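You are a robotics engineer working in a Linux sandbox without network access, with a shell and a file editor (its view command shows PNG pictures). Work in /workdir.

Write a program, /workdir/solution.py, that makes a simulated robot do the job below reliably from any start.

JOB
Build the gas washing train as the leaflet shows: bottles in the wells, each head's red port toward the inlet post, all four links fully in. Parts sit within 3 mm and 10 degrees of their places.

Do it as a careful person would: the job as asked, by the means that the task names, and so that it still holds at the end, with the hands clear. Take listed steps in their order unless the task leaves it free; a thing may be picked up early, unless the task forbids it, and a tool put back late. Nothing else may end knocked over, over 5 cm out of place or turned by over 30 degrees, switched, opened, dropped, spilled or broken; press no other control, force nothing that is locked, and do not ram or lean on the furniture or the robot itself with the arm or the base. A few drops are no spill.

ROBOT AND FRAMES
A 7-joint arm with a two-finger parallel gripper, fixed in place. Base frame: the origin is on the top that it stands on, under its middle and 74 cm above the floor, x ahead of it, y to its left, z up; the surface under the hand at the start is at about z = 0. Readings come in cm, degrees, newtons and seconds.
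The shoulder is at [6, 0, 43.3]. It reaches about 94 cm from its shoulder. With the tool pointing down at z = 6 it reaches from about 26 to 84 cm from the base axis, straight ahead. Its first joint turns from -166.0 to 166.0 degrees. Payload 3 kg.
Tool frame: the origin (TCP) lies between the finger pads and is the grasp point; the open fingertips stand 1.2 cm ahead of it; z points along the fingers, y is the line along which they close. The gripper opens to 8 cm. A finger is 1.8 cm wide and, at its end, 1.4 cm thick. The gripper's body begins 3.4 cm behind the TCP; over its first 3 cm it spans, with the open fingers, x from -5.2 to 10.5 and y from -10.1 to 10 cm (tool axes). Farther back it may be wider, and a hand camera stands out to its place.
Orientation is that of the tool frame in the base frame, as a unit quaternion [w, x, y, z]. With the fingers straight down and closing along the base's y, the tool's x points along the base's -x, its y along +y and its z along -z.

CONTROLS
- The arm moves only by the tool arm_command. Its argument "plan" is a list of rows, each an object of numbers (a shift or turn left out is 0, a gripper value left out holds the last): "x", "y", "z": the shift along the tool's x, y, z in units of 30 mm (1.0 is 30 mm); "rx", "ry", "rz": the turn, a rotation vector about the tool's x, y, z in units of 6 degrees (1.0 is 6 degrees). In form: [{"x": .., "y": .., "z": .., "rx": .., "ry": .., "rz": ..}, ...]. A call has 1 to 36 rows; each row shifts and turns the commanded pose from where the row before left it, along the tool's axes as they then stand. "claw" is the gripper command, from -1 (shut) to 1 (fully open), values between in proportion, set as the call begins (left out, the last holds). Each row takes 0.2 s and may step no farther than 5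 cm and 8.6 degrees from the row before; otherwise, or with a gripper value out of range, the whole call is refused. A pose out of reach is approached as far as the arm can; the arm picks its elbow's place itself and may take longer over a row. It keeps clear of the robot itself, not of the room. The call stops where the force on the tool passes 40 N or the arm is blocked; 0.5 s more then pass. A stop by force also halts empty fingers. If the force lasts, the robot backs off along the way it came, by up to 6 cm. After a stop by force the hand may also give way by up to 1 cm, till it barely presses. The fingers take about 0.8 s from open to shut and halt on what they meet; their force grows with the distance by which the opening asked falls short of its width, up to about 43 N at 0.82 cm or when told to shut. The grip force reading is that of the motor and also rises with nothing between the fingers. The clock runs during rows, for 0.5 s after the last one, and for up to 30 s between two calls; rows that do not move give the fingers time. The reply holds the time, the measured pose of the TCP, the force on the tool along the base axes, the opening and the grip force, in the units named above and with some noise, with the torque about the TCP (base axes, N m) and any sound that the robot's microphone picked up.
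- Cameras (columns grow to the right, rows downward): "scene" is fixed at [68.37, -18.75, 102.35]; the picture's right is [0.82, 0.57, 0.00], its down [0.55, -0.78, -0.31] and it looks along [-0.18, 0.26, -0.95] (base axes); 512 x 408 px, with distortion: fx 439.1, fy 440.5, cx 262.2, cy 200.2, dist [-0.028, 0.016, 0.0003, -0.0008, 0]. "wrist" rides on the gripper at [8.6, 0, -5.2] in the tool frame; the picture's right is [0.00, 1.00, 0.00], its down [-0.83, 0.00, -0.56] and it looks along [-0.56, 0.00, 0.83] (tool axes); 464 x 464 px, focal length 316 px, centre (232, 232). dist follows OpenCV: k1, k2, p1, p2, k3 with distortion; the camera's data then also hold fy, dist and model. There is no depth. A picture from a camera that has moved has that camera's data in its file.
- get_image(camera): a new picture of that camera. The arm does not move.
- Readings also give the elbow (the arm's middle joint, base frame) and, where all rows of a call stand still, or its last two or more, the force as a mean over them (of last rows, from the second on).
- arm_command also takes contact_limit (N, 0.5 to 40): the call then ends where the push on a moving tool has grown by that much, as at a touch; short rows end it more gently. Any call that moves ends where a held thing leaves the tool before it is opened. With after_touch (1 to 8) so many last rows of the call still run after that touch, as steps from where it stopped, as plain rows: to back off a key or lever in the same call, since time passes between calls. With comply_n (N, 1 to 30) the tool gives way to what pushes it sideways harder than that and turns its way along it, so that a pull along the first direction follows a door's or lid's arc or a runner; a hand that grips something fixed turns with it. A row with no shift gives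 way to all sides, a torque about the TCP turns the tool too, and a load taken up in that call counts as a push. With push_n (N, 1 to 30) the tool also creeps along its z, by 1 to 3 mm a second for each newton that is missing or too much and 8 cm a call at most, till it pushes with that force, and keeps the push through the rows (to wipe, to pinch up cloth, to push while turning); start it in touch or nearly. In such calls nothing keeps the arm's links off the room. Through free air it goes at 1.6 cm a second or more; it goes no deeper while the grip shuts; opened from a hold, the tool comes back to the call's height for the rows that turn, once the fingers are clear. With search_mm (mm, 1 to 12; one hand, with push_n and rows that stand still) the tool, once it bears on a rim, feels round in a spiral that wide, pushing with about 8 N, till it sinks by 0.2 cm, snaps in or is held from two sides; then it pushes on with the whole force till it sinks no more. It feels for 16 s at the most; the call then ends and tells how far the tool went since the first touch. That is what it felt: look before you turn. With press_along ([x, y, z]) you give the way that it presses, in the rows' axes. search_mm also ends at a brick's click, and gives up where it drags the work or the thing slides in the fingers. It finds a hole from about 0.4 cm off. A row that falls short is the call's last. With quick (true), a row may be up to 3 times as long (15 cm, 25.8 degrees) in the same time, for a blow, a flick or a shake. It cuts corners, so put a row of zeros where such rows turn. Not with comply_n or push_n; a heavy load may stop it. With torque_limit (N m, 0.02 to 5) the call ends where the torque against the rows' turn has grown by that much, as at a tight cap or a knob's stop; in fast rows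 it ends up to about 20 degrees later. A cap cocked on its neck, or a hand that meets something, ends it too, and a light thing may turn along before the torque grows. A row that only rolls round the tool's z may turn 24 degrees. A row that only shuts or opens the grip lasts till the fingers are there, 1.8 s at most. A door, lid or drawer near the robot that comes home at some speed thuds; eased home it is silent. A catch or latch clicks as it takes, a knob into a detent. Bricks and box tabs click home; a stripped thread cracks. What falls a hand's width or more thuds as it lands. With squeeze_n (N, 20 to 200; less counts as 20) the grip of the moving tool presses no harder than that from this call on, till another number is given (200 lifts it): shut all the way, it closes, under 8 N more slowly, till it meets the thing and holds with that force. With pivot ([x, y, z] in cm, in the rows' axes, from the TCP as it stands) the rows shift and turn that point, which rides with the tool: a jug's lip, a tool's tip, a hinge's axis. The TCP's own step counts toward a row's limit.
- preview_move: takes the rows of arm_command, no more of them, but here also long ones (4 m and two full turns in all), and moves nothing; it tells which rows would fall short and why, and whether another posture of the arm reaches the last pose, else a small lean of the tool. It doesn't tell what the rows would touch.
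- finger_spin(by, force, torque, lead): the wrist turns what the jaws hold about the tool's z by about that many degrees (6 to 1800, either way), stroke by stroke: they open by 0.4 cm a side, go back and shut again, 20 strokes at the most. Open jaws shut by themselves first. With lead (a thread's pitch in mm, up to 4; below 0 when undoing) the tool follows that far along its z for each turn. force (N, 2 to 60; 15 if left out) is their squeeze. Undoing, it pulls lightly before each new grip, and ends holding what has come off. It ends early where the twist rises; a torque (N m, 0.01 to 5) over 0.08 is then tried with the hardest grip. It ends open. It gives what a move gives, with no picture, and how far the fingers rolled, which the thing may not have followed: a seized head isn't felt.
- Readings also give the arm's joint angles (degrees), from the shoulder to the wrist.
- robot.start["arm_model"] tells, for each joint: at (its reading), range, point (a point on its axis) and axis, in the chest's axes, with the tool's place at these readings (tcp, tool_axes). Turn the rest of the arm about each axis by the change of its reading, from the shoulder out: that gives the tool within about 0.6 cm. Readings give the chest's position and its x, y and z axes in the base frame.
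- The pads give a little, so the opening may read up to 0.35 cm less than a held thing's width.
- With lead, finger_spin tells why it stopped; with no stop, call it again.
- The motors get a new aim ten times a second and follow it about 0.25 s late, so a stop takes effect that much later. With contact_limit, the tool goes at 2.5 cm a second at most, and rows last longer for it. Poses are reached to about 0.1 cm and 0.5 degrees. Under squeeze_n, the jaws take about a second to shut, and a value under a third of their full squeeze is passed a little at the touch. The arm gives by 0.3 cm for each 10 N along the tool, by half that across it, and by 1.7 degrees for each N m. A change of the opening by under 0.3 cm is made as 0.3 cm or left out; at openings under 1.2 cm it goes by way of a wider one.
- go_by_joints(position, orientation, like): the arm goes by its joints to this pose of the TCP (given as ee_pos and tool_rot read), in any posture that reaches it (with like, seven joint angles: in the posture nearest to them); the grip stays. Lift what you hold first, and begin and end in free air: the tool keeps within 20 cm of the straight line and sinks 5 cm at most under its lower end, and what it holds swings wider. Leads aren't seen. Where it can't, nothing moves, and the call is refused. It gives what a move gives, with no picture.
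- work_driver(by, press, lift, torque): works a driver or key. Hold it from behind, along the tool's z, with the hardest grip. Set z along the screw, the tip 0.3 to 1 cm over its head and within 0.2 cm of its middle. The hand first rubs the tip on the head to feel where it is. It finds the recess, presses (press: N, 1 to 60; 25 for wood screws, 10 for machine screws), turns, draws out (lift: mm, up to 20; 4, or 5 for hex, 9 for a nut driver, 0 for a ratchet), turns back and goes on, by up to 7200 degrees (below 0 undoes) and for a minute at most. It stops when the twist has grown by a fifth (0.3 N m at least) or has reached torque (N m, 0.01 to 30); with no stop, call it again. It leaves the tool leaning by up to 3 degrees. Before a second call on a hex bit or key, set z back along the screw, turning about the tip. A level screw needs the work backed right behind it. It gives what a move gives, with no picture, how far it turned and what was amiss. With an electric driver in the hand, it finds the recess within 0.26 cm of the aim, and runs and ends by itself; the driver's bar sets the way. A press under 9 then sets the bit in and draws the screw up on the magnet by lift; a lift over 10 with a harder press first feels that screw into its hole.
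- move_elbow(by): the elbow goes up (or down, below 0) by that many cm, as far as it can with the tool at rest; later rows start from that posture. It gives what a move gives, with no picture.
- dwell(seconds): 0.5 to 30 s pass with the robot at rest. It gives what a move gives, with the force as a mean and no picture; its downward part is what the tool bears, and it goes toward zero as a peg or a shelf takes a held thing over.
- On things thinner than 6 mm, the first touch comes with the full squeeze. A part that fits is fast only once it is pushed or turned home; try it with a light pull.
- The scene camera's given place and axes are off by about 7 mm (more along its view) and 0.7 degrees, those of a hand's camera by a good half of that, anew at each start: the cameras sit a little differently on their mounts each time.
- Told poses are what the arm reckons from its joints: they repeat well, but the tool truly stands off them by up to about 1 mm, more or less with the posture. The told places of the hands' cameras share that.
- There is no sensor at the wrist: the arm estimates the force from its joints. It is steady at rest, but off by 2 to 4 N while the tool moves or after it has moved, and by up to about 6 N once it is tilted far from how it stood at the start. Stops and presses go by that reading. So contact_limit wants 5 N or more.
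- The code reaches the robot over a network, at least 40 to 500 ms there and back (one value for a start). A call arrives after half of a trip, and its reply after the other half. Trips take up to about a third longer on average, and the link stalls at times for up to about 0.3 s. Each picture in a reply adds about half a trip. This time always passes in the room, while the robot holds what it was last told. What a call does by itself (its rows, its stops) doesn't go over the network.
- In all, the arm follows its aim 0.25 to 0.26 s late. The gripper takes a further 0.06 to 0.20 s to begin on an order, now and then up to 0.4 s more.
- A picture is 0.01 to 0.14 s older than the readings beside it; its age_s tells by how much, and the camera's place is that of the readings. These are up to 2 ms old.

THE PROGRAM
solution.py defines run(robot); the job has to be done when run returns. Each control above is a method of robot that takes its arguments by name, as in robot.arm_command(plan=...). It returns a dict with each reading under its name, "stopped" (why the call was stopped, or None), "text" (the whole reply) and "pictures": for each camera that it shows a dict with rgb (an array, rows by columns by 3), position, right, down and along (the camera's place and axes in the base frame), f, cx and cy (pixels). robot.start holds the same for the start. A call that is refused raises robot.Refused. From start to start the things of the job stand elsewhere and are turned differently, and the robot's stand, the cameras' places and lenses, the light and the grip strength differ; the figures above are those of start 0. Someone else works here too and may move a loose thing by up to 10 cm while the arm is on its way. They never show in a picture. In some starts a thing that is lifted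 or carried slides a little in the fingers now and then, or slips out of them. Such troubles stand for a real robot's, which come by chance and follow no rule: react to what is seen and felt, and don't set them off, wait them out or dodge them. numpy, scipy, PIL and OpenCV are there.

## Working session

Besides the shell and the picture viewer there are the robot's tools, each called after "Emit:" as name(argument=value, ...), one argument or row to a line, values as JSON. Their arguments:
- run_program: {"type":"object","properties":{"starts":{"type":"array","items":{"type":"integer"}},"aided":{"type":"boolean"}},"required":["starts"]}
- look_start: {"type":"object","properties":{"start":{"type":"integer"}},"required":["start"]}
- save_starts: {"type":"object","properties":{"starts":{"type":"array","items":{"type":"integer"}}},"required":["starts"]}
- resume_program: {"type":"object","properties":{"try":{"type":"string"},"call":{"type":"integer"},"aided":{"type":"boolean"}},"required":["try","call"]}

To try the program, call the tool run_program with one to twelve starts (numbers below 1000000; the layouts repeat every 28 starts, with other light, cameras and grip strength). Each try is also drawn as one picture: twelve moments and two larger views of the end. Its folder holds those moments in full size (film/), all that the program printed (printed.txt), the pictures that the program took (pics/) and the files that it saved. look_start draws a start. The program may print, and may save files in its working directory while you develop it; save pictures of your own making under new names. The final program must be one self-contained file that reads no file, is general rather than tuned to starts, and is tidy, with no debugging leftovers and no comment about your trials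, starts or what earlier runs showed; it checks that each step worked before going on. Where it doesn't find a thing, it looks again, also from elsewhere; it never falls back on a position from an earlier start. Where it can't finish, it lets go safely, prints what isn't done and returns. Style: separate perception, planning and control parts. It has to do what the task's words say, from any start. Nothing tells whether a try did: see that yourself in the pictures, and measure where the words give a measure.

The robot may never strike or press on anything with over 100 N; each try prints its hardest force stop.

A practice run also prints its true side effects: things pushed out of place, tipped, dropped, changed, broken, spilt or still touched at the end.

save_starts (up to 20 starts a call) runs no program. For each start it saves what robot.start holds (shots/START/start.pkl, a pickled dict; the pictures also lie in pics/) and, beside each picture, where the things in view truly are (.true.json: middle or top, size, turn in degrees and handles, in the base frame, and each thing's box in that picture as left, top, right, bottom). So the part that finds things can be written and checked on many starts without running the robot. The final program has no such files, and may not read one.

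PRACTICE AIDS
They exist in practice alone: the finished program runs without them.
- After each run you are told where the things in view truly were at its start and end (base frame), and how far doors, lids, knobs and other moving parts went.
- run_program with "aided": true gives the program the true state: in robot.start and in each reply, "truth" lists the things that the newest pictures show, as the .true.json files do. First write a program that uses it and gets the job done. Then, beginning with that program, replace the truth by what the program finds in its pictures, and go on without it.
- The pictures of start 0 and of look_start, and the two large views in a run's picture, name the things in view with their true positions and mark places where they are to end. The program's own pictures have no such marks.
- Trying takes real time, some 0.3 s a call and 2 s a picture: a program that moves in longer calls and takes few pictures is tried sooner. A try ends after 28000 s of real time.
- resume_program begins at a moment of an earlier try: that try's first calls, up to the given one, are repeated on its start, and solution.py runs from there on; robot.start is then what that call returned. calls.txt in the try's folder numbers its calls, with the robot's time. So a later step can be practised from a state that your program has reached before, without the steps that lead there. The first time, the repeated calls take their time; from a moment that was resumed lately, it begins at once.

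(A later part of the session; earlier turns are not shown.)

```bash
cd /workdir; cat src/a1_model.py src/a2_solids.py
```

```text
"""Builds the gas washing train: bottles into the wells, heads onto the bottles, links into the ports.

Lengths are in cm, angles in degrees, poses are 4 x 4 matrices in the base frame.
The file has four parts: the model of the kit, perception, planning and control.
"""
import copy
import functools
import itertools
from dataclasses import dataclass, replace

import cv2
import numpy as np
from scipy.ndimage import correlate1d, map_coordinates
from scipy.optimize import least_squares
from scipy.spatial.transform import Rotation

# ======================================================================================
# Model: frames and the dimensions of the kit
# ======================================================================================

UP = np.array([0.0, 0.0, 1.0])
STAGES = ("bottle", "head", "link")

# Kit frame: on the table under the second well, x along the wells away from the inlet post.
BOARD_TOP, BOARD_MIDDLE, BOARD_HALF, TABLE_EDGE_Y = 1.0, (0.0, -3.0), (31.0, 14.5), -24.0
BLOCK_TOP, BLOCK_HALF = 5.2, (13.6, 3.3)
POST_X, WELL_X, WELL_FLOOR, WELL_RADIUS = -11.2, (-5.6, 0.0, 5.6, 11.2), 2.2, 1.73
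TRAIN_TOP, PORT_OFFSET, PORT_DEPTH = 12.8, 0.9, 1.2
STRIP_Y, STRIP_TOP, STRIP_HALF = -12.5, 2.15, (14.2, 1.1)
STRIP_HOLES, STRIP_HOLE_RADIUS = (-12.7, -8.9, -5.5, -1.7, 1.7, 5.5, 8.9, 12.7), 0.35
RACK_X, RACK_Y, RACK_TOP, RACK_HALF = 23.5, (-12.3, -6.1, 0.1, 6.3), 9.4, (2.3, 12.2)

# Bottle frame: in the middle of its foot, z toward the mouth.
BOTTLE_RADIUS, BOTTLE_HEIGHT, BAND_RADIUS, BAND_Z, BAND_WIDTH = 1.6, 8.6, 1.62, 7.65, 0.6
# Head frame: in the middle of its top face, z up, the red port toward -x.
HEAD_RADIUS, HEAD_HEIGHT, HEAD_LENGTH, RED_RADIUS, PORT_RADIUS = 1.7, 2.0, 9.0, 0.73, 0.45
PLUG_RADIUS, PLUG_END, TUBE_RADIUS = 1.3, 3.3, 0.25
# Link frame: midway between the tips of its legs, x along the bridge, z toward the blue grip.
LEG_X, LEG_RADIUS, LEG_LENGTH = 1.9, 0.3, 2.9
GRIP_Z, GRIP_HALF, GRIP_ROUNDING = 3.6, np.array([1.06, 0.64, 0.89]), 0.16

# The leaflet leans backward. Its frame: in the middle of its lower edge, y toward its back.
LEAFLET_WIDTH, LEAFLET_LENGTH, LEAFLET_SLOPE, LEAFLET_HEIGHT = 42.0, 29.7, 62.0, 26.5
LEAFLET_PRINTS = ((-15.9, 10.25), (-14.2, 9.65), (-12.5, 8.95), (-10.85, 8.35), (-8.15, 13.6), (-3.15, 11.9),
                  (-1.0, 11.0), (1.15, 10.2), (3.3, 9.4), (10.2, 6.85), (12.6, 6.85), (15.0, 6.85), (17.4, 6.85))


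def unit(v):
    v = np.asarray(v, float)
    return v / np.maximum(np.linalg.norm(v, axis=-1, keepdims=True), 1e-9)


def pose(position=(0, 0, 0), axes=None):
    result = np.eye(4)
    result[:3, 3] = position
    if axes is not None:
        result[:3, :3] = axes
    return result


def shift(x=0.0, y=0.0, z=0.0):
    return pose((x, y, z))


def turn(axis, degrees):
    i, j = {"x": (1, 2), "y": (2, 0), "z": (0, 1)}[axis]
    result = np.eye(4)
    result[i, i] = result[j, j] = np.cos(np.radians(degrees))
    result[j, i] = np.sin(np.radians(degrees))
    result[i, j] = -result[j, i]
    return result


def nudge(six):
    """The pose for a shift and a rotation vector."""
    return pose(six[:3], cv2.Rodrigues(np.radians(np.asarray(six[3:6], float)))[0])


def inverse(frame):
    return pose(-frame[:3, :3].T @ frame[:3, 3], frame[:3, :3].T)


def carry(frame, points):
    """Points of a frame, expressed in its parent."""
    return np.asarray(points, float) @ frame[:3, :3].T + frame[:3, 3]


def moved(frames, vectors):
    result = np.array(frames)
    result[..., :3, 3] += vectors
    return result


def frame_along(position, z):
    """A frame with the given z axis and a level y axis."""
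    z = unit(z)
    y = np.cross(UP, z)
    y = unit(y) if np.linalg.norm(y) > 1e-4 else np.array([0.0, 1.0, 0.0])
    return pose(position, np.c_[np.cross(y, z), y, z])


def angle_between(a, b):
    return np.degrees(np.arccos(np.clip(unit(a) @ unit(b), -1, 1)))


def pose_gap(a, b):
    """Distance and angle between two poses."""
    cosine = (np.trace(a[:3, :3].T @ b[:3, :3]) - 1) / 2
    return np.linalg.norm(a[:3, 3] - b[:3, 3]), np.degrees(np.arccos(np.clip(cosine, -1, 1)))


def heading(vector):
    return np.degrees(np.arctan2(vector[1], vector[0]))


def circle(radius, count=32, centre=(0, 0, 0)):
    angles = np.linspace(0, 2 * np.pi, count, endpoint=False)
    return np.c_[radius * np.cos(angles), radius * np.sin(angles), np.zeros(count)] + centre


@dataclass(eq=False)
class Part:
    kind: str
    pose: np.ndarray
    level: bool = False  # it is known to stand or lie on something level
    seated: bool = False
    moves: int = 0

    @property
    def mark(self):
        """The middle of its coloured feature."""
        return carry(self.pose, [0, 0, {"bottle": BAND_Z, "head": 0.0, "link": GRIP_Z}[self.kind]])

    @property
    def tilt(self):
        return angle_between(self.pose[:3, 2], UP)

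    @property
    def upright(self):
        return self.tilt < 20


class Trouble(Exception):
    """A step did not work out; the scene has to be looked at again."""


@dataclass
class Solid:
    """A box, or a cylinder round its frame's z axis. Upright parts can stand in a holed one."""
    frame: np.ndarray
    half: np.ndarray
    round: bool = False
    holed: bool = False
    floor: bool = False

    def distance(self, points):
        local = np.abs((points - self.frame[:3, 3]) @ self.frame[:3, :3])
        if self.round:
            excess = np.stack([np.hypot(local[..., 0], local[..., 1]), local[..., 2]], -1) - self.half[1:]
        else:
            excess = local - self.half
        return np.linalg.norm(np.maximum(excess, 0), axis=-1) + np.minimum(excess.max(-1), 0)

    def hides(self, eye, points):
        """Which points it hides from the eye."""
        half = self.half * ([0.9, 0.9, 1] if self.round else 1) - 0.08
        start = (eye - self.frame[:3, 3]) @ self.frame[:3, :3]
        way = (points - eye) @ self.frame[:3, :3] + 1e-9
        first, second = (-half - start) / way, (half - start) / way
        enter, leave = np.minimum(first, second).max(-1), np.maximum(first, second).min(-1)
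        return (enter < leave) & (enter > 0) & (enter < 1 - 0.3 / np.linalg.norm(way, axis=-1))

    def surface(self, spacing):
        """Points on its surface."""
        steps = [np.linspace(-h, h, int(np.ceil(2 * h / spacing)) + 1) for h in self.half]
        if self.round:
            count = max(6, int(2 * np.pi * self.half[0] / spacing))
            rings = [circle(self.half[0], count, (0, 0, z)) for z in steps[2]]
            return carry(self.frame, np.concatenate(rings + [[[0, 0, -self.half[2]], [0, 0, self.half[2]]]]))
        grid = np.stack(np.meshgrid(*steps), -1).reshape(-1, 3)
        return carry(self.frame, grid[(np.abs(grid) > self.half - 1e-6).any(1)])


def box(frame, x, y, z, **marks):
    """The box that spans the ranges x, y and z of a frame."""
    spans = np.array([x, y, z], float)
    return Solid(frame @ pose(spans.mean(1)), np.abs(spans[:, 1] - spans[:, 0]) / 2, **marks)


def cylinder(frame, x, y, z, radius, **marks):
    return Solid(frame @ shift(x, y, np.mean(z)), np.array([radius, radius, abs(z[1] - z[0]) / 2]), True, **marks)


def span(middle, half):
    return middle - half, middle + half


def part_solids(kind, frame):
    if kind == "bottle":
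        return [cylinder(frame, 0, 0, (0, BOTTLE_HEIGHT), BOTTLE_RADIUS, holed=True)]
    if kind == "head":
        return [cylinder(frame, 0, 0, (-HEAD_HEIGHT, 0), HEAD_RADIUS, holed=True),
                cylinder(frame, 0, 0, (-PLUG_END, -HEAD_HEIGHT), PLUG_RADIUS),
                cylinder(frame, -PORT_OFFSET, 0, (-HEAD_LENGTH, -PLUG_END), TUBE_RADIUS)]
    legs = [cylinder(frame, x, 0, (0, GRIP_Z), LEG_RADIUS) for x in (-LEG_X, LEG_X)]
    bridge = box(frame, span(0, LEG_X), span(0, LEG_RADIUS), span(GRIP_Z, LEG_RADIUS))
    return legs + [bridge, Solid(frame @ shift(z=GRIP_Z), GRIP_HALF)]


def stand_solids():
    base = np.eye(4)
    return [box(base, (-22, 14.5), (-13.5, 23), (6.3, 10.3)), cylinder(base, 3, 0, (0, 7), 10.0),
            cylinder(base, 5, 0, (10, 24), 8.5), cylinder(base, 6, 0, (24, 50), 8.0),
            cylinder(base, -17, 18, (10, 140), 4.5)]


def kit_solids(kit):
    rack_y = np.mean(RACK_Y)
    sides = [box(kit, span(RACK_X, RACK_HALF[0]), span(rack_y + s * (RACK_HALF[1] - 0.3), 0.3), (1, RACK_TOP))
             for s in (-1, 1)]
    return sides + [
        box(kit, (-200, 200), (-200, 200), (-50, 0), floor=True),
        box(kit, span(BOARD_MIDDLE[0], BOARD_HALF[0]), span(BOARD_MIDDLE[1], BOARD_HALF[1]), (-1, BOARD_TOP),
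            floor=True),
        box(kit, span(0, BLOCK_HALF[0]), span(0, BLOCK_HALF[1]), (0, BLOCK_TOP), holed=True),
        box(kit, span(0, STRIP_HALF[0]), span(STRIP_Y, STRIP_HALF[1]), (0, STRIP_TOP), holed=True),
        box(kit, span(RACK_X, RACK_HALF[0]), span(rack_y, RACK_HALF[1]), (RACK_TOP - 0.9, RACK_TOP), holed=True),
        cylinder(kit, POST_X, 0, (BLOCK_TOP, TRAIN_TOP), HEAD_RADIUS, holed=True),
        box(kit, (POST_X - 3.5, POST_X), span(0, 0.6), (6.3, 8.5))]


def under_rack(kit):
    """The room under the rack, which the hand can't get to from above."""
    return box(kit, span(RACK_X, 0.3), span(np.mean(RACK_Y), RACK_HALF[1]), (0, RACK_TOP))


def room_solids(kit):
    """The walls behind and beside the kit and the shelf over the back of the table, each with a wide margin."""
    return [box(kit, (-200, 200), (46, 200), (-50, 200)), box(kit, (62, 200), (-200, 200), (-50, 200)),
            box(kit, (-200, 200), (18, 200), (64, 200))]


def leaflet_solids(leaflet):
    """The sheet, with the room behind it where its prop stands."""
    sheet = leaflet @ turn("x", LEAFLET_SLOPE)
    return [box(sheet, span(0, LEAFLET_WIDTH / 2 + 0.3), (-8, LEAFLET_LENGTH + 0.5), (-17, 0.1))]


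class Scene:
    """What is known of the table: the kit's frame, the leaflet's frame and the loose parts."""

    def __init__(self):
        self.kit, self.leaflet, self.parts = None, None, []
        self.suspects = []  # points where something unknown was glimpsed

    def of_kind(self, kind, seated=None):
        return [p for p in self.parts if p.kind == kind and seated in (None, p.seated)]

    def fixtures(self):
        if self.kit is None:
            return stand_solids() + [box(np.eye(4), (-200, 200), (-200, 200), (-1, LEAFLET_HEIGHT))]
        solids = stand_solids() + room_solids(self.kit) + kit_solids(self.kit)
        if self.leaflet is None:
            return solids + [box(self.kit, (-35, 40), (16, 60), (0, LEAFLET_HEIGHT))]
        return solids + leaflet_solids(self.leaflet)

    def solids(self, without=()):
        loose = [s for p in self.parts if p not in without for s in part_solids(p.kind, p.pose)]
        return self.fixtures() + loose

    def loose_solids(self, without=()):
        solids = [s for p in self.parts if p not in without and not p.seated for s in part_solids(p.kind, p.pose)]
        return solids + [cylinder(np.eye(4), x, y, (0, BOARD_TOP + BOTTLE_HEIGHT), 4.0) for x, y, _ in self.suspects]

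    def screens(self, without=()):
        """The solids that can hide a part from the camera."""
        return self.solids(without=[*without, *self.of_kind("bottle"), *self.of_kind("link")])

    def seat(self, kind, index):
        """The pose of a part in the finished train."""
        if kind == "bottle":
            return self.kit @ shift(WELL_X[index], 0, WELL_FLOOR)
        if kind == "head":
            return self.kit @ shift(WELL_X[index], 0, TRAIN_TOP)
        return self.kit @ shift(WELL_X[index] - PORT_OFFSET - LEG_X, 0, TRAIN_TOP - PORT_DEPTH)

    def seat_of(self, part):
        """The index of the seat that a part is in, or None."""
        for index in range(4):
            seat = self.seat(part.kind, index)
            if np.linalg.norm(part.mark - Part(part.kind, seat).mark) < 0.6 and part.tilt < 10:
                yaw = angle_between(part.pose[:3, 0], seat[:3, 0])
                if {"bottle": 0, "head": yaw, "link": min(yaw, 180 - yaw)}[part.kind] < 9:
                    return index
        return None

    def open_seats(self, kind):
        return sorted(set(range(4)) - {self.seat_of(part) for part in self.of_kind(kind, seated=True)})

    def seated_at(self, kind, index):
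        return next(part for part in self.of_kind(kind, seated=True) if self.seat_of(part) == index)

    def head_sites(self):
        """Where a head can stand: in the rack, or on a bottle in a well."""
        rack = [self.kit @ shift(RACK_X, y, RACK_TOP + HEAD_HEIGHT) for y in RACK_Y]
        return rack + [self.seat("head", index) for index in range(4)]

    def missing(self):
        return [kind for kind in STAGES if len(self.of_kind(kind)) < 4]

    def is_near(self, point):
        """Whether a point is on or round the board, where a part may be."""
        return (np.abs(carry(inverse(self.kit), point)[:2] - BOARD_MIDDLE) < np.add(BOARD_HALF, 20)).all()

    def finished_train(self):
        return [s for kind in STAGES for index in range(4) for s in part_solids(kind, self.seat(kind, index))]
```

```bash
cd /workdir; cat src/c1_kin.py src/c2_world.py src/c3_path.py src/d1_arm.py
```

```text
# ======================================================================================
# Planning: kinematics, collisions, paths, viewpoints and grasps
# ======================================================================================

ARM_LENGTH, WRIST_OFFSET, WRIST_TO_TCP = 71.9, 8.8, 21.0
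# Balls round the forearm, which curves to one side: how far behind the wrist, how far aside, and the radius.
FOREARM = ((0, 0, 5.9), (0, 4, 5.3), (0, 8.2, 6.2), (8, 8.5, 6.0), (15, 5, 6.2), (21, 1, 6.3), (28, 0, 6.8), (35, 0, 7.5))
FINGERS_DOWN = turn("y", 180)
CAMERA_IN_TOOL = pose((8.6, 0, -5.2), np.c_[[0, 1, 0], unit([-0.826, 0, -0.5636]), unit([-0.5636, 0, 0.826])])


class Kinematics:
    """Forward and inverse kinematics for batches of poses, from the robot's own arm model."""

    def __init__(self, start):
        model = start["arm_model"]
        chest = pose(start["chest position"], np.array(start["chest axes"]).T)
        self.zero = np.array(model["at"], float)
        self.low, self.high = np.array(model["range"], float).T
        self.low[3] = max(self.low[3], 26.0)  # the elbow is not to pass its stretched position
        self.points = carry(chest, model["point"])
        self.axes = unit(np.array(model["axis"]) @ chest[:3, :3].T)
        self.tool = chest @ pose(model["tcp"], Rotation.from_matrix(np.array(model["tool_axes"]).T).as_matrix())
        self.shoulder = self.points[0]
        self.cross = np.array([np.cross(np.eye(3), axis) for axis in self.axes])

    def forward(self, joints):
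        """Tool poses, and a point and the direction of each joint's axis."""
        angles = np.radians(np.atleast_2d(joints) - self.zero)
        count = len(angles)
        spin, place = np.tile(np.eye(3), (count, 1, 1)), np.zeros((count, 3))
        points, axes = np.empty((count, 7, 3)), np.empty((count, 7, 3))
        for i, k in enumerate(self.cross):
            points[:, i], axes[:, i] = spin @ self.points[i] + place, spin @ self.axes[i]
            angle = angles[:, i, None, None]
            spin = spin @ (np.eye(3) + np.sin(angle) * k + (1 - np.cos(angle)) * (k @ k))
            place = points[:, i] - spin @ self.points[i]
        tools = np.tile(np.eye(4), (count, 1, 1))
        tools[:, :3, :3] = spin @ self.tool[:3, :3]
        tools[:, :3, 3] = spin @ self.tool[:3, 3] + place
        return tools, points, axes

    def follow(self, targets, joints, rounds=25, settle=0):
        """Joint angles for the targets, starting at joints, and which targets were reached.

        During the first `settle` rounds the posture also drifts to where it is least strained.
        """
        joints = np.array(joints, float)
        for step in range(rounds + 1):
            tools, points, axes = self.forward(joints)
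            spin = Rotation.from_matrix(targets[:, :3, :3] @ tools[:, :3, :3].transpose(0, 2, 1)).as_rotvec()
            error = np.c_[targets[:, :3, 3] - tools[:, :3, 3], 30 * spin]
            size = np.linalg.norm(error, axis=1)
            if step == rounds or (step >= settle and size.max() < 0.02):
                break
            lever = np.cross(axes, tools[:, None, :3, 3] - points)
            jacobian = np.concatenate([lever, 30 * axes], 2).transpose(0, 2, 1)
            drift = -0.1 * np.clip(self.strain_slope(joints), -1.5, 1.5) * (step < settle)
            error -= (jacobian @ drift[..., None])[..., 0]
            damping = (0.3 + 0.8 * size)[:, None, None] * np.eye(6)
            push = np.linalg.solve(jacobian @ jacobian.transpose(0, 2, 1) + damping, error[..., None])
            change = (jacobian.transpose(0, 2, 1) @ push)[..., 0] + drift
            change *= np.minimum(1, 0.4 / (np.abs(change).max(1, keepdims=True) + 1e-9))
            joints = np.clip(joints + np.degrees(change), self.low + 3, self.high - 3)
        return joints, size < 0.1

    def strain_terms(self, joints):
        near_limit = np.maximum(0, 1 - np.minimum(joints - self.low, self.high - joints) / 25) ** 2
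        far = (joints / 100) ** 2
        return near_limit + far * [0, 0, 1.0, 0, 0.3, 0, 0] + far ** 2 * [0.3, 0, 3.0, 0, 0, 0, 0]

    def strain_slope(self, joints):
        return (self.strain_terms(joints + 0.5) - self.strain_terms(joints - 0.5)) * 57.3

    def strain(self, joints):
        return self.strain_terms(joints).sum(-1)

    def wrists(self, tools):
        """For each tool pose, the place of the wrist that is nearest to the shoulder, and the wrist's axis."""
        along = tools[:, :3, 2]
        back = self.shoulder - tools[:, :3, 3]
        sideways = unit(back - (back * along).sum(1, keepdims=True) * along)
        return tools[:, :3, 3] - WRIST_TO_TCP * along + WRIST_OFFSET * sideways, np.cross(along, sideways)

    def spare_reach(self, tools):
        """How much farther the wrist could get from the shoulder than each tool pose needs."""
        return ARM_LENGTH - np.linalg.norm(self.wrists(tools)[0] - self.shoulder, axis=1)

    def wrist_room(self, solids, tools):
        """For each tool pose, roughly the distance of the wrist from the solids."""
        wrists, axes = self.wrists(tools)
        return np.min([solid.distance(wrists + aside * axes) - radius
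                       for solid in solids for back, aside, radius in FOREARM if back == 0], axis=0)

    def seeds(self, targets, swivel, twist, lap):
        """First guesses for the targets, with the elbow swivelled and the forearm twisted so far."""
        bearing = np.degrees(np.arctan2(*(targets[:, :2, 3] - self.shoulder[:2]).T[::-1]))
        joints = np.tile([0.0, 25.0, swivel, 120.0, twist, 30.0, 0.0], (len(targets), 1))
        joints[:, 0] = bearing - 0.7 * swivel
        tools = self.forward(joints)[0]
        across = np.einsum("nij,ni->nj", tools[:, :3, :2], targets[:, :3, 0])
        sense = np.sign(self.axes[6] @ self.tool[:3, 2])
        middle = (self.low[6] + self.high[6]) / 2 + lap
        roll = (sense * np.degrees(np.arctan2(across[:, 1], across[:, 0])) - middle + 180) % 360 - 180 + middle
        joints[:, 6] = roll
        return np.clip(joints, self.low + 5, self.high - 5)

    def postures(self, targets, thorough=True):
        """For each target a list of postures that reach it, the least strained first."""
        targets = np.asarray(targets)
        result = [[] for _ in targets]
        usual = [(0, 0), (0, 75), (0, -75)]
        unusual = [(side * swivel, twist) for side in (-1, 1) for swivel in (35, 75) for twist in (-130, -60, 60, 130)]
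        for bends in (usual, unusual) if thorough else (usual,):
            wanted = [i for i, found in enumerate(result) if not found]
            if not wanted:
                break
            seeds = [self.seeds(targets[wanted], *bend, lap) for bend in bends for lap in (-45, 45)]
            joints, reached = self.follow(np.tile(targets[wanted], (len(seeds), 1, 1)), np.concatenate(seeds), 50, 26)
            joints, reached = joints.reshape(len(seeds), -1, 7), reached.reshape(len(seeds), -1)
            for column, i in enumerate(wanted):
                for q in sorted(joints[reached[:, column], column], key=self.strain):
                    if all(np.abs(q - other).max() > 25 for other in result[i]):
                        result[i].append(q)
        return result

    def arm_balls(self, joints):
        """Centres and radii of balls that cover the elbow, the forearm and the wrist."""
        _, points, axes = self.forward(joints)
        elbow = [points[:, 3] + side * 5.5 * axes[:, 3] for side in (-1, 1)]
        forearm = [points[:, 5] - back * axes[:, 4] + aside * axes[:, 5] for back, aside, _ in FOREARM]
        return np.stack(elbow + forearm, 1), np.r_[7.8, 7.8, np.array(FOREARM)[:, 2]]




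def finger_balls(side, opening):
    """Clusters (centres, radius) of balls in the tool frame that cover a finger with a small margin."""
    here, inner = np.eye(4), side * opening / 2
    pad = box(here, span(0, 0.9), (inner, inner + side * 1.4), (-0.6, 1.2))
    knuckle = box(here, span(0, 1.0), (inner + side * 0.9, inner + side * 2.0), (-1.5, -0.9))
    root = box(here, span(0, 1.05), (inner + side * 0.9, inner + side * 2.6), (-3.4, -2.0))
    return [(pad.surface(0.6), 0.05), (np.r_[knuckle.surface(1.1), root.surface(1.1)], 0.15)]


def body_balls():
    """The same for the gripper's body, its camera and the wrist's flange."""
    here, clusters = np.eye(4), []
    for y in (-6.35, 0, 6.35):
        clusters += [(box(here, span(0, 1.3), span(y, 3.15), (-5.5, -4.1)).surface(1.3), 0.95),
                     (box(here, span(0, 1.5), span(y, 2.75), (-9.5, -7.3)).surface(1.9), 1.5)]
    camera = shift(9.35, 0, -6.45) @ turn("y", -34)
    return clusters + [(box(camera, span(0, 1.3), span(0, 1.3), span(0, 1.15)).surface(1.3), 0.25),
                       (np.linspace((3.5, 0, -8.8), (7.5, 0, -7.2), 4), 0.9),
                       (box(here, (-5.05, -3.0), span(0, 1.5), (-7.0, -4.3)).surface(1.0), 0.25),
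                       (box(here, (-5.05, -3.0), span(0, 1.5), (-8.1, -7.6)).surface(0.55), 0.25),
                       (box(here, span(0, 1.8), span(0, 8.0), (-12.6, -12.5)).surface(2.0), 2.2),
                       (np.linspace((0, 0, -14), (0, 0, -26), 5), 5.2)]


BODY_BALLS, FINGER_BALLS = body_balls(), {side: finger_balls(side, 0) for side in (-1, 1)}


def hand_balls(opening):
    return finger_balls(-1, opening) + finger_balls(1, opening) + BODY_BALLS


def load_balls(kind, in_hand):
    """A cluster of balls in the tool frame that covers a part held at the pose in_hand."""
    return [(np.concatenate([solid.surface(0.9) for solid in part_solids(kind, in_hand)]), 0.1)]


def tool_clearance(solids, tools, clusters, enough=3.0, hopeless=-0.3):
    """For each tool pose the least distance of the balls from the solids, exact between `hopeless` and `enough`."""
    tools = np.asarray(tools).reshape(-1, 4, 4)
    spins, places = tools[:, :3, :3].transpose(0, 2, 1), tools[:, None, :3, 3]
    middles = np.array([centres.mean(0) for centres, _ in clusters])
    reaches = np.array([np.linalg.norm(centres - centres.mean(0), axis=1).max() + r for centres, r in clusters])
    middles, result = middles @ spins + places, np.zeros(len(tools)) + enough
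    for solid in solids:
        bounds = solid.distance(middles) - reaches
        for index in np.flatnonzero((bounds < result[:, None]).any(0)):
            near = np.flatnonzero((bounds[:, index] < result) & (result > hopeless))
            centres, radius = clusters[index]
            result[near] = np.minimum(result[near], solid.distance(centres @ spins[near] + places[near]).min(1) - radius)
    return result


def hand_clearance(solids, tools, openings, enough, hopeless):
    """The same for the empty hand, with an opening for each pose."""
    for side, balls in FINGER_BALLS.items():
        slid = moved(tools, side * openings[:, None] / 2 * tools[:, :3, 1])
        enough = tool_clearance(solids, slid, balls, enough, hopeless)
    return tool_clearance(solids, tools, BODY_BALLS, enough, hopeless)

BEND = 2.0  # the height from which the hand's way up from a part is vertical


def outward(tools):
    """The level direction away from the robot."""
    return unit(tools[..., :3, 3] * [1, 1, 0])


def lifted(tools, height):
    return moved(tools, height * UP)


def withdrawn(tools, height, slant):
    """Poses that much higher, on a way that slants outward up to its bend while the hand leans back to stay in reach."""
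    if not np.any(slant):
        return lifted(tools, height)
    aside = outward(tools) * (np.asarray(slant) * min(height, BEND))[..., None]
    result = moved(tools, height * UP + aside)
    result[..., :3, :3] = Rotation.from_rotvec(3 * np.cross(aside, UP), degrees=True).as_matrix() @ result[..., :3, :3]
    return result


def over_loose_parts(solids):
    """The solids, and a layer as high as a standing bottle: one may have been put anywhere."""
    return solids + [box(np.eye(4), (-200, 200), (-200, 200), (-10, BOARD_TOP + BOTTLE_HEIGHT - 0.6))]


class Router:
    """Finds clear postures and paths for the hand, with whatever it holds."""

    def __init__(self, kinematics):
        self.kinematics = kinematics
        self.shunned = []  # postures that the arm could not get to

    def is_shunned(self, joints):
        return any(np.abs(joints - other).max() < 20 for other in self.shunned)

    def arm_clearance(self, solids, joints):
        centres, radii = self.kinematics.arm_balls(joints)
        return np.min([(solid.distance(centres) - radii).min(1) for solid in solids], axis=0)

    def is_clear(self, solids, stops, balls):
        """Whether swings through the postures keep a margin; it may be narrower near an end that is in a tight spot."""
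        joints = np.concatenate([np.linspace(a, b, int(np.abs(b - a).max() / 1.5) + 3) for a, b in zip(stops, stops[1:])])
        travel = np.r_[0, np.abs(np.diff(joints, axis=0)).max(1).cumsum()]

        def keeps(room, margin, slack, gain):
            ramp = np.minimum(room[0] + gain * travel, room[-1] + gain * (travel[-1] - travel)) - slack
            return bool((room >= np.minimum(margin, ramp)).all())

        return (keeps(self.arm_clearance(solids, joints), 0.6, 0.8, 0.03)
                and keeps(tool_clearance(solids, self.kinematics.forward(joints)[0], balls), 1.6, 0.15, 0.06))

    def raised(self, joints, height, share=0.0):
        """A posture with the tool turned as before, at least that high, and by a share nearer to easy reach."""
        tool = self.kinematics.forward(joints)[0][0]
        for pull in share * (np.linalg.norm(tool[:2, 3]) - 52) + np.array([0, 4, -6, 10, -14]):
            target = moved(tool, UP * max(height - tool[2, 3], 3) - pull * outward(tool))
            result, reached = self.kinematics.follow(target[None], joints[None], 40)
            if reached[0]:
                return result[0]
        return joints

    def detours(self, first, last):
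        yield [last]
        for height, share in ((0, 0), (20, 0), (28, 0), (28, 0.7), (38, 0), (38, 1), (48, 0.5)):
            start, end = self.raised(first, height, share), self.raised(last, height, share)
            yield from ([start, last], [end, last], [start, end, last])
        start, end, random = self.raised(first, 34, 0.8), self.raised(last, 34, 0.8), np.random.default_rng(0)
        for spread in np.linspace(0, 1, 16):
            hub = (start + end) / 2 * [1, 0, 0, 0, spread, 0, 1] + [0, -5, 0, 132, 0, 53, 0]
            hub += spread * random.uniform(-1, 1, 7) * [40, 12, 20, 12, 40, 40, 60]
            yield [start, np.clip(hub, self.kinematics.low + 8, self.kinematics.high - 8), end, last]

    def routes(self, solids, first, last, balls):
        """Lists of postures to swing through on a clear way from first to last, the simplest first."""
        solids = over_loose_parts(solids)
        for stops in self.detours(first, last):
            if self.is_clear(solids, [first] + stops, balls):
                yield stops

    def has_route(self, solids, first, last, balls):
        return not self.is_shunned(last) and any(self.routes(solids, first, last, balls))

    def viewpoints(self, solids, joints, balls, sights, facings):
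        """Postures for those of the sights (eye, target, cost) that are clear and in reach, the best first."""
        tools = np.array([camera_tool(eye, target, facing) for eye, target, _ in sights for facing in facings])
        costs = np.repeat([cost for _, _, cost in sights], len(facings)) + (1 + tools[:, 2, 2])
        clear = np.flatnonzero(tool_clearance(over_loose_parts(solids), tools, balls) > 1.7)
        clear = clear[np.argsort(costs[clear])]
        for first in range(0, len(clear), 36):
            batch = clear[first:first + 36]
            options = [(costs[index] + self.kinematics.strain(q) + np.abs(q - joints).max() / 150, q)
                       for index, postures in zip(batch, self.kinematics.postures(tools[batch], thorough=False))
                       for q in postures]
            options.sort(key=lambda option: option[0])
            yield from (q for _, q in options if self.arm_clearance(solids, q)[0] > 0.6 and not self.is_shunned(q))


def camera_tool(eye, target, facing):
    """The tool pose that puts the hand's camera at eye, aimed at target, the fingers toward `facing`."""
    along = unit(np.subtract(target, eye))
    right = unit(np.cross(turn("z", facing)[:3, 0] + 0.3 * UP, along))
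    return pose(eye, np.c_[right, np.cross(along, right), along]) @ inverse(CAMERA_IN_TOOL)


# ======================================================================================
# Control
# ======================================================================================


class Arm:
    """The robot's commands, in terms of base-frame poses."""

    def __init__(self, robot):
        self.robot = robot
        self.kinematics = Kinematics(robot.start)
        self.router = Router(self.kinematics)
        self.read(robot.start)
        self.aim, self.shut = self.pose, False

    def read(self, reply):
        w, x, y, z = reply["tool_rot"]
        self.pose = pose(reply["ee_pos"], Rotation.from_quat([x, y, z, w]).as_matrix())
        self.joints = np.array(reply["joint angles"], float)
        self.force = np.array(reply["wrist_force"], float)
        self.width, self.stopped = reply["width"], reply["stopped"]
        return reply

    def swing(self, joints, splits=2):
        """Goes to a posture by the joints; with a load, in short swings. Tells whether the robot accepted them."""
        if np.abs(joints - self.joints)[:6].max() > (45 if self.shut else 90):
            return self.swing((self.joints + joints) / 2, splits) and self.swing(joints, splits)
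        target = self.kinematics.forward(joints)[0][0]
        x, y, z, w = Rotation.from_matrix(target[:3, :3]).as_quat().tolist()
        try:
            self.read(self.robot.go_by_joints(position=target[:3, 3].tolist(), orientation=[w, x, y, z],
                                              like=joints.tolist()))
        except self.robot.Refused:
            return splits > 0 and self.swing((self.joints + joints) / 2, splits - 1) and self.swing(joints, splits - 1)
        self.aim = self.pose if self.stopped else target
        if self.stopped:
            raise Trouble(f"a move was stopped: {self.stopped}")
        return True

    def travel(self, solids, joints, balls):
        """Goes to a posture on a clear way. Tells whether it got there."""
        for refused in range(5):
            stops = next(itertools.islice(self.router.routes(solids, self.joints, joints, balls), refused, None), None)
            if stops is not None and all(self.swing(stop) for stop in stops):
                return True
            if (stops is None or refused == 2) and not self.back_off(solids, balls):
                break
        self.router.shunned.append(joints)
        return False

    def back_off(self, solids, balls):
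        """Takes the tool straight toward a roomy place, as far as the way is clear. Tells whether it moved."""
        first = self.aim
        way = (52 - np.linalg.norm(first[:2, 3])) * outward(first) + max(34 - first[2, 3], 0) * UP
        steps = np.array([moved(first, share * way) for share in np.linspace(0, 1, 12)])
        room = tool_clearance(over_loose_parts(solids), steps, balls)
        last = steps[np.cumprod(room > min(room[0] - 0.1, 1.3)).sum() - 1]
        if pose_gap(first, last)[0] < 3:
            return False
        if not self.line((last, 2.0)):
            raise Trouble(f"a move was stopped: {self.stopped}")
        return True

    def rows(self, first, last, step):
        spin = Rotation.from_matrix(first[:3, :3].T @ last[:3, :3]).as_rotvec(degrees=True)
        way = last[:3, 3] - first[:3, 3]
        count = max(1, int(np.ceil(max(np.linalg.norm(way) / step, np.linalg.norm(spin) / 6))))
        rows = []
        for i in range(count):
            axes = first[:3, :3] @ Rotation.from_rotvec(spin * i / count, degrees=True).as_matrix()
            values = np.r_[axes.T @ way / 3, spin / 6] / count
            rows.append(dict(zip(("x", "y", "z", "rx", "ry", "rz"), values.tolist())))
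        return rows

    def line(self, *legs, **options):
        """Moves straight through (pose, cm per row) legs. Tells whether it got to the end."""
        rows, last = [], self.aim
        for target, step in legs:
            rows += self.rows(last, target, step)
            last = target
        for first in range(0, len(rows), 36):
            self.read(self.robot.arm_command(plan=rows[first:first + 36], **options))
            if self.stopped:
                self.aim = self.pose
                return False
        self.aim = last
        return True

    def feel_for_hole(self):
        """Feels round in a small spiral, pushing down lightly, till the held part sinks in."""
        down = (-self.pose[2, :3]).tolist()
        self.read(self.robot.arm_command(plan=[{}] * 5, push_n=8, search_mm=4, press_along=down))
        self.aim = pose(self.pose[:3, 3], self.aim[:3, :3])

    def claw(self, opening):
        """Sets the opening; 0 grips with the full force."""
        self.shut = opening == 0
        rows = 2 + int(abs(self.width - opening) / 2.5)
        self.read(self.robot.arm_command(plan=[{}] * rows, claw=min(opening, 8.0) / 4 - 1))

    def picture(self, camera):
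        return self.robot.get_image(camera=camera)["pictures"][camera]
```

```bash
cd /workdir; cat src/d2_look.py; cat t53.py; cat dev.py
```

```text
# Where the hand's camera stands and what it aims at, in the kit's frame; for some, the way the fingers face.
OVERVIEW = (((-20, -6, 43), (-28, -4, 0)), ((-4, -12, 43), (-5, -5, 0)), ((15, -10, 43), (17, -5, 0)))
CALIBRATION = (((0, -22, 25), (-2, -6, 4), 90), ((-6, -7, 27), (-7, -7, 5), 180), ((-10, -7, 27), (-8, -7, 5), 0))
SURVEY = (((-22, -20, 40), (-27, -18, 0)), ((-24, 6, 40), (-26, 9, 0)), ((-3, 8, 40), (-3, 14, 0)),
          ((13, 2, 32), (14, 4, 3)), ((24, 11, 37), (27, 12, 0)), ((27, 0, 34), (25, 0, 0)),
          ((22, -22, 36), (27, -17, 0)))
OUTSKIRTS = tuple(((x * 0.85, min(y * 0.8, 12), 38), (x, y, 0)) for x, y in (
    (-42, -12), (-42, 12), (-25, 26), (25, 24), (40, 10), (40, -14), (14, -28), (-14, -28)))
AUDIT = (((-9, -17, 29), (-4, 0, 12)), ((3, -7, 33), (1, 0, 12)), ((14, -17, 29), (6, 0, 12)))
# The same in the base frame, for when the kit has not been found.
SEARCH = (((38, -8, 45), (45, -20, 0)), ((50, 0, 45), (72, 0, 0)), ((38, 8, 45), (45, 20, 0)))


class Lookout:
    """Takes the hand's camera round and keeps the scene up to date."""

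    def __init__(self, arm, scene):
        self.arm, self.scene = arm, scene
        self.camera = HandCamera(arm.robot.start["pictures"]["wrist"], arm.pose)
        self.evidence = {}  # for each part, the views taken since it last moved
        self.studied = []  # points that close-ups were taken of
        self.alarms = []  # points where something unknown has been glimpsed before
        self.lost_near = None

    def look(self):
        return self.camera.view(self.arm.picture("wrist"), self.arm.pose[:3, 3], self.arm.width)

    def look_from(self, sights, facings=range(0, 360, 30)):
        """A list with the view from the best of the sights (eye, target, cost); empty if none can be had."""
        solids, balls = self.scene.solids(), hand_balls(self.arm.width)
        for joints in itertools.islice(self.arm.router.viewpoints(solids, self.arm.joints, balls, sights, facings), 4):
            if self.arm.travel(solids, joints, balls):
                return [self.look()]
        return []

    def tour(self, kit, stations):
        views = []
        for eye, target, *facing in stations:
            eye, target = carry(kit, eye), carry(kit, target)
            outward = unit(eye * [1, 1, 0])
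            sights = [(eye + a * outward + b * UP, target, (abs(a) + b) / 8) for a, b in (
                (0, 0), (-6, 0), (6, 0), (0, 5), (-13, 0))]
            facings = [heading(kit[:3, 0]) + f + d for f in facing for d in (0, -30, 30)] or range(0, 360, 30)
            views += self.look_from(sights, facings)
        return views

    def close_ups(self, point):
        """Views of a point from three sides."""
        views, screens = [], self.scene.screens()
        self.studied.append(point)
        for bearing in heading(point) + np.array([180, 60, -60]):
            eyes = [(point + distance * (turn("z", bearing + aside) @ turn("y", slant))[:3, 2],
                     abs(aside) / 50 + abs(slant - 35) / 25 + (distance - 21) / 6)
                    for aside in (0, -40, 40) for slant in (35, 18) for distance in (21, 27)]
            views += self.look_from([(eye, point, cost + 3 * any(s.hides(eye, point) for s in screens))
                                     for eye, cost in eyes])
        return views

    def find_bench(self):
        """Finds the kit, the error of the camera's mount and the leaflet. Returns the views taken."""
        scene, views = self.scene, []
        for bearing in (0, 45, -45, 0):
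            score, kit = find_kit(views + [View(self.arm.picture("scene"))])
            if score > 0.3:
                scene.kit = kit
                views = self.tour(kit, OVERVIEW)
                score, kit = find_kit(views)
            if score > 0.3:
                scene.kit = kit
                views += self.tour(kit, CALIBRATION + SURVEY)
                scene.kit, self.camera.error = calibrate(views, kit)
                if scene.kit is not None:
                    scene.leaflet = find_leaflet(views, scene.kit)
                    return views
            scene.kit = None
            views = self.tour(turn("z", bearing), SEARCH)
        raise Trouble("the kit was not found")

    def forget(self, part):
        self.scene.parts.remove(part)
        self.evidence.pop(part, None)
        self.lost_near = part.mark

    def register(self, views):
        """Adds the parts that the views show to the scene. Returns them and the blue spots left unexplained."""
        scene = self.scene
        for part in scene.parts[:]:
            if part not in self.evidence or self.evidence[part] is not views:
                if sum(is_gone(part, view, scene.screens()) for view in views) > 1:
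                    self.forget(part)
        sites = [site for site in scene.head_sites()
                 if all(np.linalg.norm(head.mark - site[:3, 3]) > 2 for head in scene.of_kind("head"))]
        heads = [find_head(views, site, scene.screens()) for site in sites if "head" in scene.missing()]
        found = [Part("head", frame, level=True) for frame in heads if frame is not None]
        scene.parts += found
        blue, spots = find_blue_parts(views, scene)
        for part in blue:
            settle(part, views, scene)
        scene.parts += blue
        for part in found + blue:
            part.seated, self.evidence[part] = scene.seat_of(part) is not None, views
        return found + blue, spots

    def is_news(self, point):
        return self.scene.is_near(point) and all(np.linalg.norm(point - seen) > 3.5 for seen in self.studied)

    def take_stock(self, views, stations):
        """Looks on until all parts are known. Parts that lie, and unclear spots, get close-ups."""
        scene, stations = self.scene, list(stations)
        while True:
            found, spots = self.register(views)
            lying = [part for part in found if not part.upright and self.is_news(part.mark)]
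            leads = [point for point in (spot.at_height(2.5) for spot in spots) if self.is_news(point)]
            if lying:
                for part in lying:
                    self.forget(part)
                    views += self.close_ups(part.mark)
            elif not scene.missing():
                break
            elif leads and len(self.studied) < 6:
                views += self.close_ups(leads[0])
            elif stations:
                views += self.tour(scene.kit, stations[:3])
                del stations[:3]
            else:
                break
        self.studied, scene.suspects = [], []

    def stations(self):
        """The places to look from, starting with those nearest to where something has last changed."""
        stations = OVERVIEW + SURVEY + AUDIT[::2]
        if self.lost_near is not None:
            stations = sorted(stations, key=lambda s: np.linalg.norm((carry(self.scene.kit, s[1]) - self.lost_near)[:2]))
        return [*stations, *OUTSKIRTS]

    def survey(self):
        """Brings the scene up to date after something has changed."""
        stations = self.stations()
        self.take_stock(self.tour(self.scene.kit, stations[:3]), stations[3:])

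    def find_anew(self, part):
        """Finds out how a forgotten part lies, from about where it is thought to be."""
        known = list(self.scene.parts)
        self.take_stock(self.close_ups(part.mark), self.stations())
        for found in self.scene.of_kind(part.kind):
            if found not in known:
                found.moves = part.moves

    def check_surroundings(self, view, point):
        """Raises Trouble if the view shows that something has been moved near the point."""
        scene = self.scene
        for part in scene.parts:
            if not part.seated and is_gone(part, view, scene.solids(without=[part])):
                self.forget(part)
                raise Trouble(f"a {part.kind} is no longer where it was")
        for spot in strange_spots(view, scene):
            places = spot.at_height(np.array([2.5, BOARD_TOP + BAND_Z]))
            near = np.linalg.norm((places - point)[:, :2], axis=1).min() < 13 and scene.is_near(places[0])
            if near and all(np.linalg.norm(places[0] - alarm) > 4 for alarm in self.alarms):
                self.lost_near = places[0]
                self.alarms.append(places[0])
                raise Trouble("something unknown is in the way")

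    def confirm(self, part, view):
        """Refines a part's pose with a new view, if it is in sight. Raises Trouble if the part isn't there."""
        screens = self.scene.screens(without=[part])
        if not in_sight(part, view, screens):
            return
        frame = find_again(part, view, screens)
        if frame is None or np.linalg.norm(Part(part.kind, frame).mark - part.mark) > 0.6:
            self.forget(part)
            raise Trouble(f"a {part.kind} is not where it should be")
        if part.level:
            part.pose = frame
        else:
            self.evidence[part] = self.evidence[part] + [view]
            part.pose = fit_part(part.kind, self.evidence[part], part.pose, screens, FREE, (0.25, 0.12))[0]

    def find_seat(self, move, view):
        """The pose that a part has to end in, from where the view shows the well, the bottle or the ports."""
        scene, kind, frame = self.scene, move.part.kind, move.place.frame
        screens = scene.screens(without=[move.part])
        index = scene.seat_of(Part(kind, frame))
        if kind == "bottle":
            rim = moved(frame, (BLOCK_TOP - WELL_FLOOR) * UP)[:3, 3]
            seen = locate_well([view], rim, screens)
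            return frame if seen is None or np.linalg.norm(seen - rim) > 0.3 else moved(frame, seen - rim)
        if kind == "head":
            bottle = scene.seated_at("bottle", index)
            self.confirm(bottle, view)
            return moved(frame, (bottle.pose[:3, 3] - frame[:3, 3]) * [1, 1, 0])
        ports = []
        for place, red in ((index - 1, False), (index, True)):
            top = scene.seated_at("head", place).pose if place >= 0 else scene.kit @ shift(POST_X, 0, TRAIN_TOP)
            port = carry(top, (-PORT_OFFSET if red else PORT_OFFSET, 0, 0))
            seen = locate_port([view], port, red, screens)
            ports.append(port if seen is None or np.linalg.norm(seen - port) > 0.35 else seen)
        line = (ports[1] - ports[0]) * np.sign((ports[1] - ports[0]) @ frame[:3, 0])
        return shift(*np.mean(ports, 0)[:2], frame[2, 3]) @ turn("z", heading(line))

    def audit(self):
        """Looks at the finished train; forgets the parts that aren't in their seats."""
        views = self.tour(self.scene.kit, AUDIT)
        for part in self.scene.parts[:]:
            frame, (mark, _) = fit_part(part.kind, views, part.pose, self.scene.screens(without=[part]), SNUG)
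            seen = Part(part.kind, frame)
            if mark < 0.3 or self.scene.seat_of(seen) is None or abs(seen.mark[2] - part.mark[2]) > 0.25:
                self.forget(part)
from t6 import *
rng=np.random.default_rng(0); U=rng.random(400); A=rng.random(400)*2*np.pi
def fall(sc,p,kind):
    h=max(p[2]-1,0); d=U*((1.0*h+3) if kind=='link' else 0.4*h); q=p+np.c_[d*np.cos(A),d*np.sin(A),0*d]
    k=carry(inverse(sc.kit),q)
    return ((k[:,1]<-24)|((q[:,0]<15)&(q[:,1]>-14)&(q[:,1]<23))).mean()
def sim(s,sc):
    sc.suspects=[]; K=Kinematics(start(s)); R=Router(K); P=Planner(R,sc); q=np.array(start(s)['joint angles'],float)
    n=0; t00=time.time(); tot=0
    while any(sc.open_seats(k) for k in STAGES) and n<30:
        m=P.next_move(q)
        if m is None: print(s,'STUCK'); return
        g=m.pick.grasp; sol=sc.solids(without=[m.part]); kind=m.part.kind
        r2=next(R.routes(sol,m.pick.joints,m.place.joints,loaded_hand(kind,g)),None); stops=[m.pick.joints]+r2
        J=np.concatenate([np.linspace(a,b,int(np.abs(b-a).max()/5)+2) for a,b in zip(stops,stops[1:])])
        pts=np.array([centre_of(kind,T@inverse(g.hold)) for T in K.forward(J)[0]]); a=centre_of(kind,m.pick.frame)
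        lift=np.mean([fall(sc,a+(pts[0]-a)*t,kind) for t in (.4,.7,1)]); sw=np.mean([fall(sc,p,kind) for p in pts])
        risk=100*0.05*(0.6*lift+0.4*sw); tot+=risk; kp=carry(inverse(sc.kit),pts)
        if risk>0.15 or not m.seats: print(s,n,kind,desc(sc,m.part.pose),'t%.0f'%m.part.tilt,'->','SEAT' if m.seats else desc(sc,m.place.frame),'' if g.exact else 'PINCH','c %.1f %.1f'%(m.pick.cost,m.place.cost),'r',len(r2),'z %.0f..%.0f ymin %.0f'%(kp[0,2],kp[:,2].max(),kp[:,1].min()),'risk %.2f'%risk,flush=True)
        p=m.part; p.pose=m.place.frame; p.moves+=1; p.seated=m.seats; p.level=True; q=m.place.joints; n+=1
        if p.kind=='bottle' and not p.upright: p.pose=frame_along(p.pose[:3,3],p.pose[:3,2])
    print(s,'done',n,'moves %.0fs'%(time.time()-t00),'RISK %.2f%%'%tot,flush=True)
for s in map(int,sys.argv[1:]): sim(s,pickle.load(open(f'scenes/{s}.pkl','rb')))

# ---- development logging
import pickle as _pk, time as _tm, traceback as _tb
np.set_printoptions(precision=2,suppress=True,linewidth=200)
_L={'views':[],'events':[],'scenes':[]}; _out=open('dev.txt','w'); _B={}
def _log(*a): print('%6.1f'%_B.get('t',0),'#%d'%_B.get('n',0),*a,file=_out,flush=True)
def _kit(p): return (inverse(_B['b'].scene.kit)@p) if _B['b'].scene.kit is not None else p
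def _d(p): q=_kit(p); return '(%.2f %.2f %.2f t%.1f y%.1f)'%(*q[:3,3],angle_between(q[:3,2],UP),heading(q[:3,0]))
def _wrap(cls,name,before=None,after=None):
    f=getattr(cls,name) if cls else globals()[name]
    def g(*a,**k):
        if before: before(*a,**k)
        r=f(*a,**k)
        if after: after(r,*a,**k)
        return r
    if cls: setattr(cls,name,g)
    else: globals()[name]=g
def _read(r,self,reply):
    _B['t']=reply['time_s']; _B['n']=_B.get('n',-1)+1
    if reply.get('stopped'): _log('  stop:',reply['stopped'][:70],'F',reply['wrist_force'],'w',reply['width'],'at',reply['ee_pos'])
_wrap(Arm,'read',after=_read)
_pic=Arm.picture
def _picture(self,camera):
    r=self.robot.get_image(camera=camera); _B['n']+=1; _B['truth']=r.get('truth'); return r['pictures'][camera]
Arm.picture=_picture
def _view(v,self,picture,position,opening):
    v.index=len(_L['views']); _L['views'].append((dict(picture),np.array(position),opening,_B.get('truth')))
_wrap(HandCamera,'view',after=_view)
_MID={'link':2.25,'bottle':4.3,'head':-4.5}; _NM={'link':'tube link','bottle':'gas washing bottle','head':'bottle head'}
def _err(kind,frame):
    T=[t for t in (_B.get('truth') or []) if t['name']==_NM[kind]]
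    if not T: return ''
    c=carry(frame,[0,0,_MID[kind]]); t=min(T,key=lambda t:np.linalg.norm(c-t['centre']))
    return 'ERR%s tt%s'%(c-t['centre'],t['tilt'])
def _stock(r,self,*a):
    _log('STOCK',len(_L['views']),'views; missing',self.scene.missing())
    for p in self.scene.parts:
        if not p.seated: _log('   ',p.kind,_d(p.pose),'level' if p.level else '')
_wrap(Lookout,'take_stock',after=_stock)
def _next0(self,j): _L['scenes'].append(_pk.dumps((self.scene.kit,self.scene.leaflet,[(p.kind,p.pose,p.level,p.seated,p.moves) for p in self.scene.parts],j))); _B['c']=_tm.process_time()
def _next(m,self,j):
    if m is None: return _log('MOVE none')
    ln=lambda v: angle_between(v.tool[:3,2],-UP); g=m.pick.grasp
    _log('MOVE %d'%(len(_L['scenes'])-1),m.part.kind,_d(m.part.pose),'SEAT' if m.seats else 'PARK',_d(m.place.frame),'%s w%.1f lean %.0f/%.0f cost %.1f %.1f cpu %.0f'%('' if g.exact else 'PINCH',g.width,ln(m.pick),ln(m.place),m.pick.cost,m.place.cost,_tm.process_time()-_B['c']))
_wrap(Planner,'next_move',_next0,_next)
_conf=Lookout.confirm
def _confirm(self,part,view):
    f,sh=fit_part(part.kind,[view],part.pose,self.scene.screens(without=[part]),LEVEL); old=part.mark
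    _L['events'].append(('confirm',view.index,part.kind,part.pose,f))
    _log('  confirm v%d'%view.index,part.kind,'' if in_sight(part,view,self.scene.screens(without=[part])) else 'HIDDEN',sh,'d',Part(part.kind,f).mark-old,_d(f),_err(part.kind,f))
    return _conf(self,part,view)
Lookout.confirm=_confirm
def _held(r,kind,view,frame):
    _L['events'].append(('held',view.index,kind,frame,r))
    if r is None: return _log('  held v%d NONE'%view.index)
    a,b=inverse(view.tool)@frame,inverse(view.tool)@r; m=b@inverse(a)
    _log('  held v%d'%view.index,agreement(kind,[view],r,[]),'d',m[:3,3],'rot',Rotation.from_matrix(m[:3,:3]).as_rotvec(degrees=True),_err(kind,r),'w',_B['b'].arm.width)
_wrap(None,'fit_held',after=_held)
_wrap(Lookout,'find_seat',after=lambda r,self,move,view:_log('  seat at',_d(r)))
_wrap(None,'locate_ring',after=lambda r,views,point,trace:_log('   ring',None if r is None else r-point))
_wrap(Builder,'push_home',after=lambda r,self,goal:_log('  home',r,'off',self.arm.pose[:3,3]-self.over(goal,0)[:3,3],'F',self.arm.force))
_wrap(Arm,'feel_for_hole',after=lambda r,self:_log('  FEEL',self.pose[:3,3]))
_wrap(Lookout,'forget',before=lambda self,p:_log('  forget',p.kind,_d(p.pose)))
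_ti=Trouble.__init__
def _trouble(self,*a): _log('TROUBLE',*a); Exception.__init__(self,*a)
Trouble.__init__=_trouble
_wrap(Builder,'build',before=lambda self:_B.update(b=self))
MOST_MOVES=32
_run=run
def run(robot):
    go=robot.go_by_joints
    def go2(**k):
        was=_B['b'].arm.joints.round().astype(int).tolist(); like=np.array(k['like'])
        try: r=go(**k)
        except robot.Refused as e: _log('  REFUSED',was,'->',like.round().astype(int).tolist(),np.array(k['position']),str(e)[:60]); raise
        if np.abs(like-r['joint angles']).max()>6: _log('  POSTURE',like.round().astype(int).tolist(),'got',np.round(r['joint angles']).astype(int).tolist())
        return r
    robot.go_by_joints=go2
    try: _run(robot)
    except Exception: _log(_tb.format_exc()); print(_tb.format_exc()[-600:])
    finally:
        b=_B['b']; _L['error']=b.lookout.camera.error; _L['kit']=b.scene.kit; _L['leaflet']=b.scene.leaflet; _L['mount']=b.lookout.camera.mount
        _L['start']={k:v for k,v in robot.start.items() if k!='pictures'}
        _pk.dump(_L,open('log.pkl','wb')); _log('END cpu %.0f'%_tm.process_time())
```

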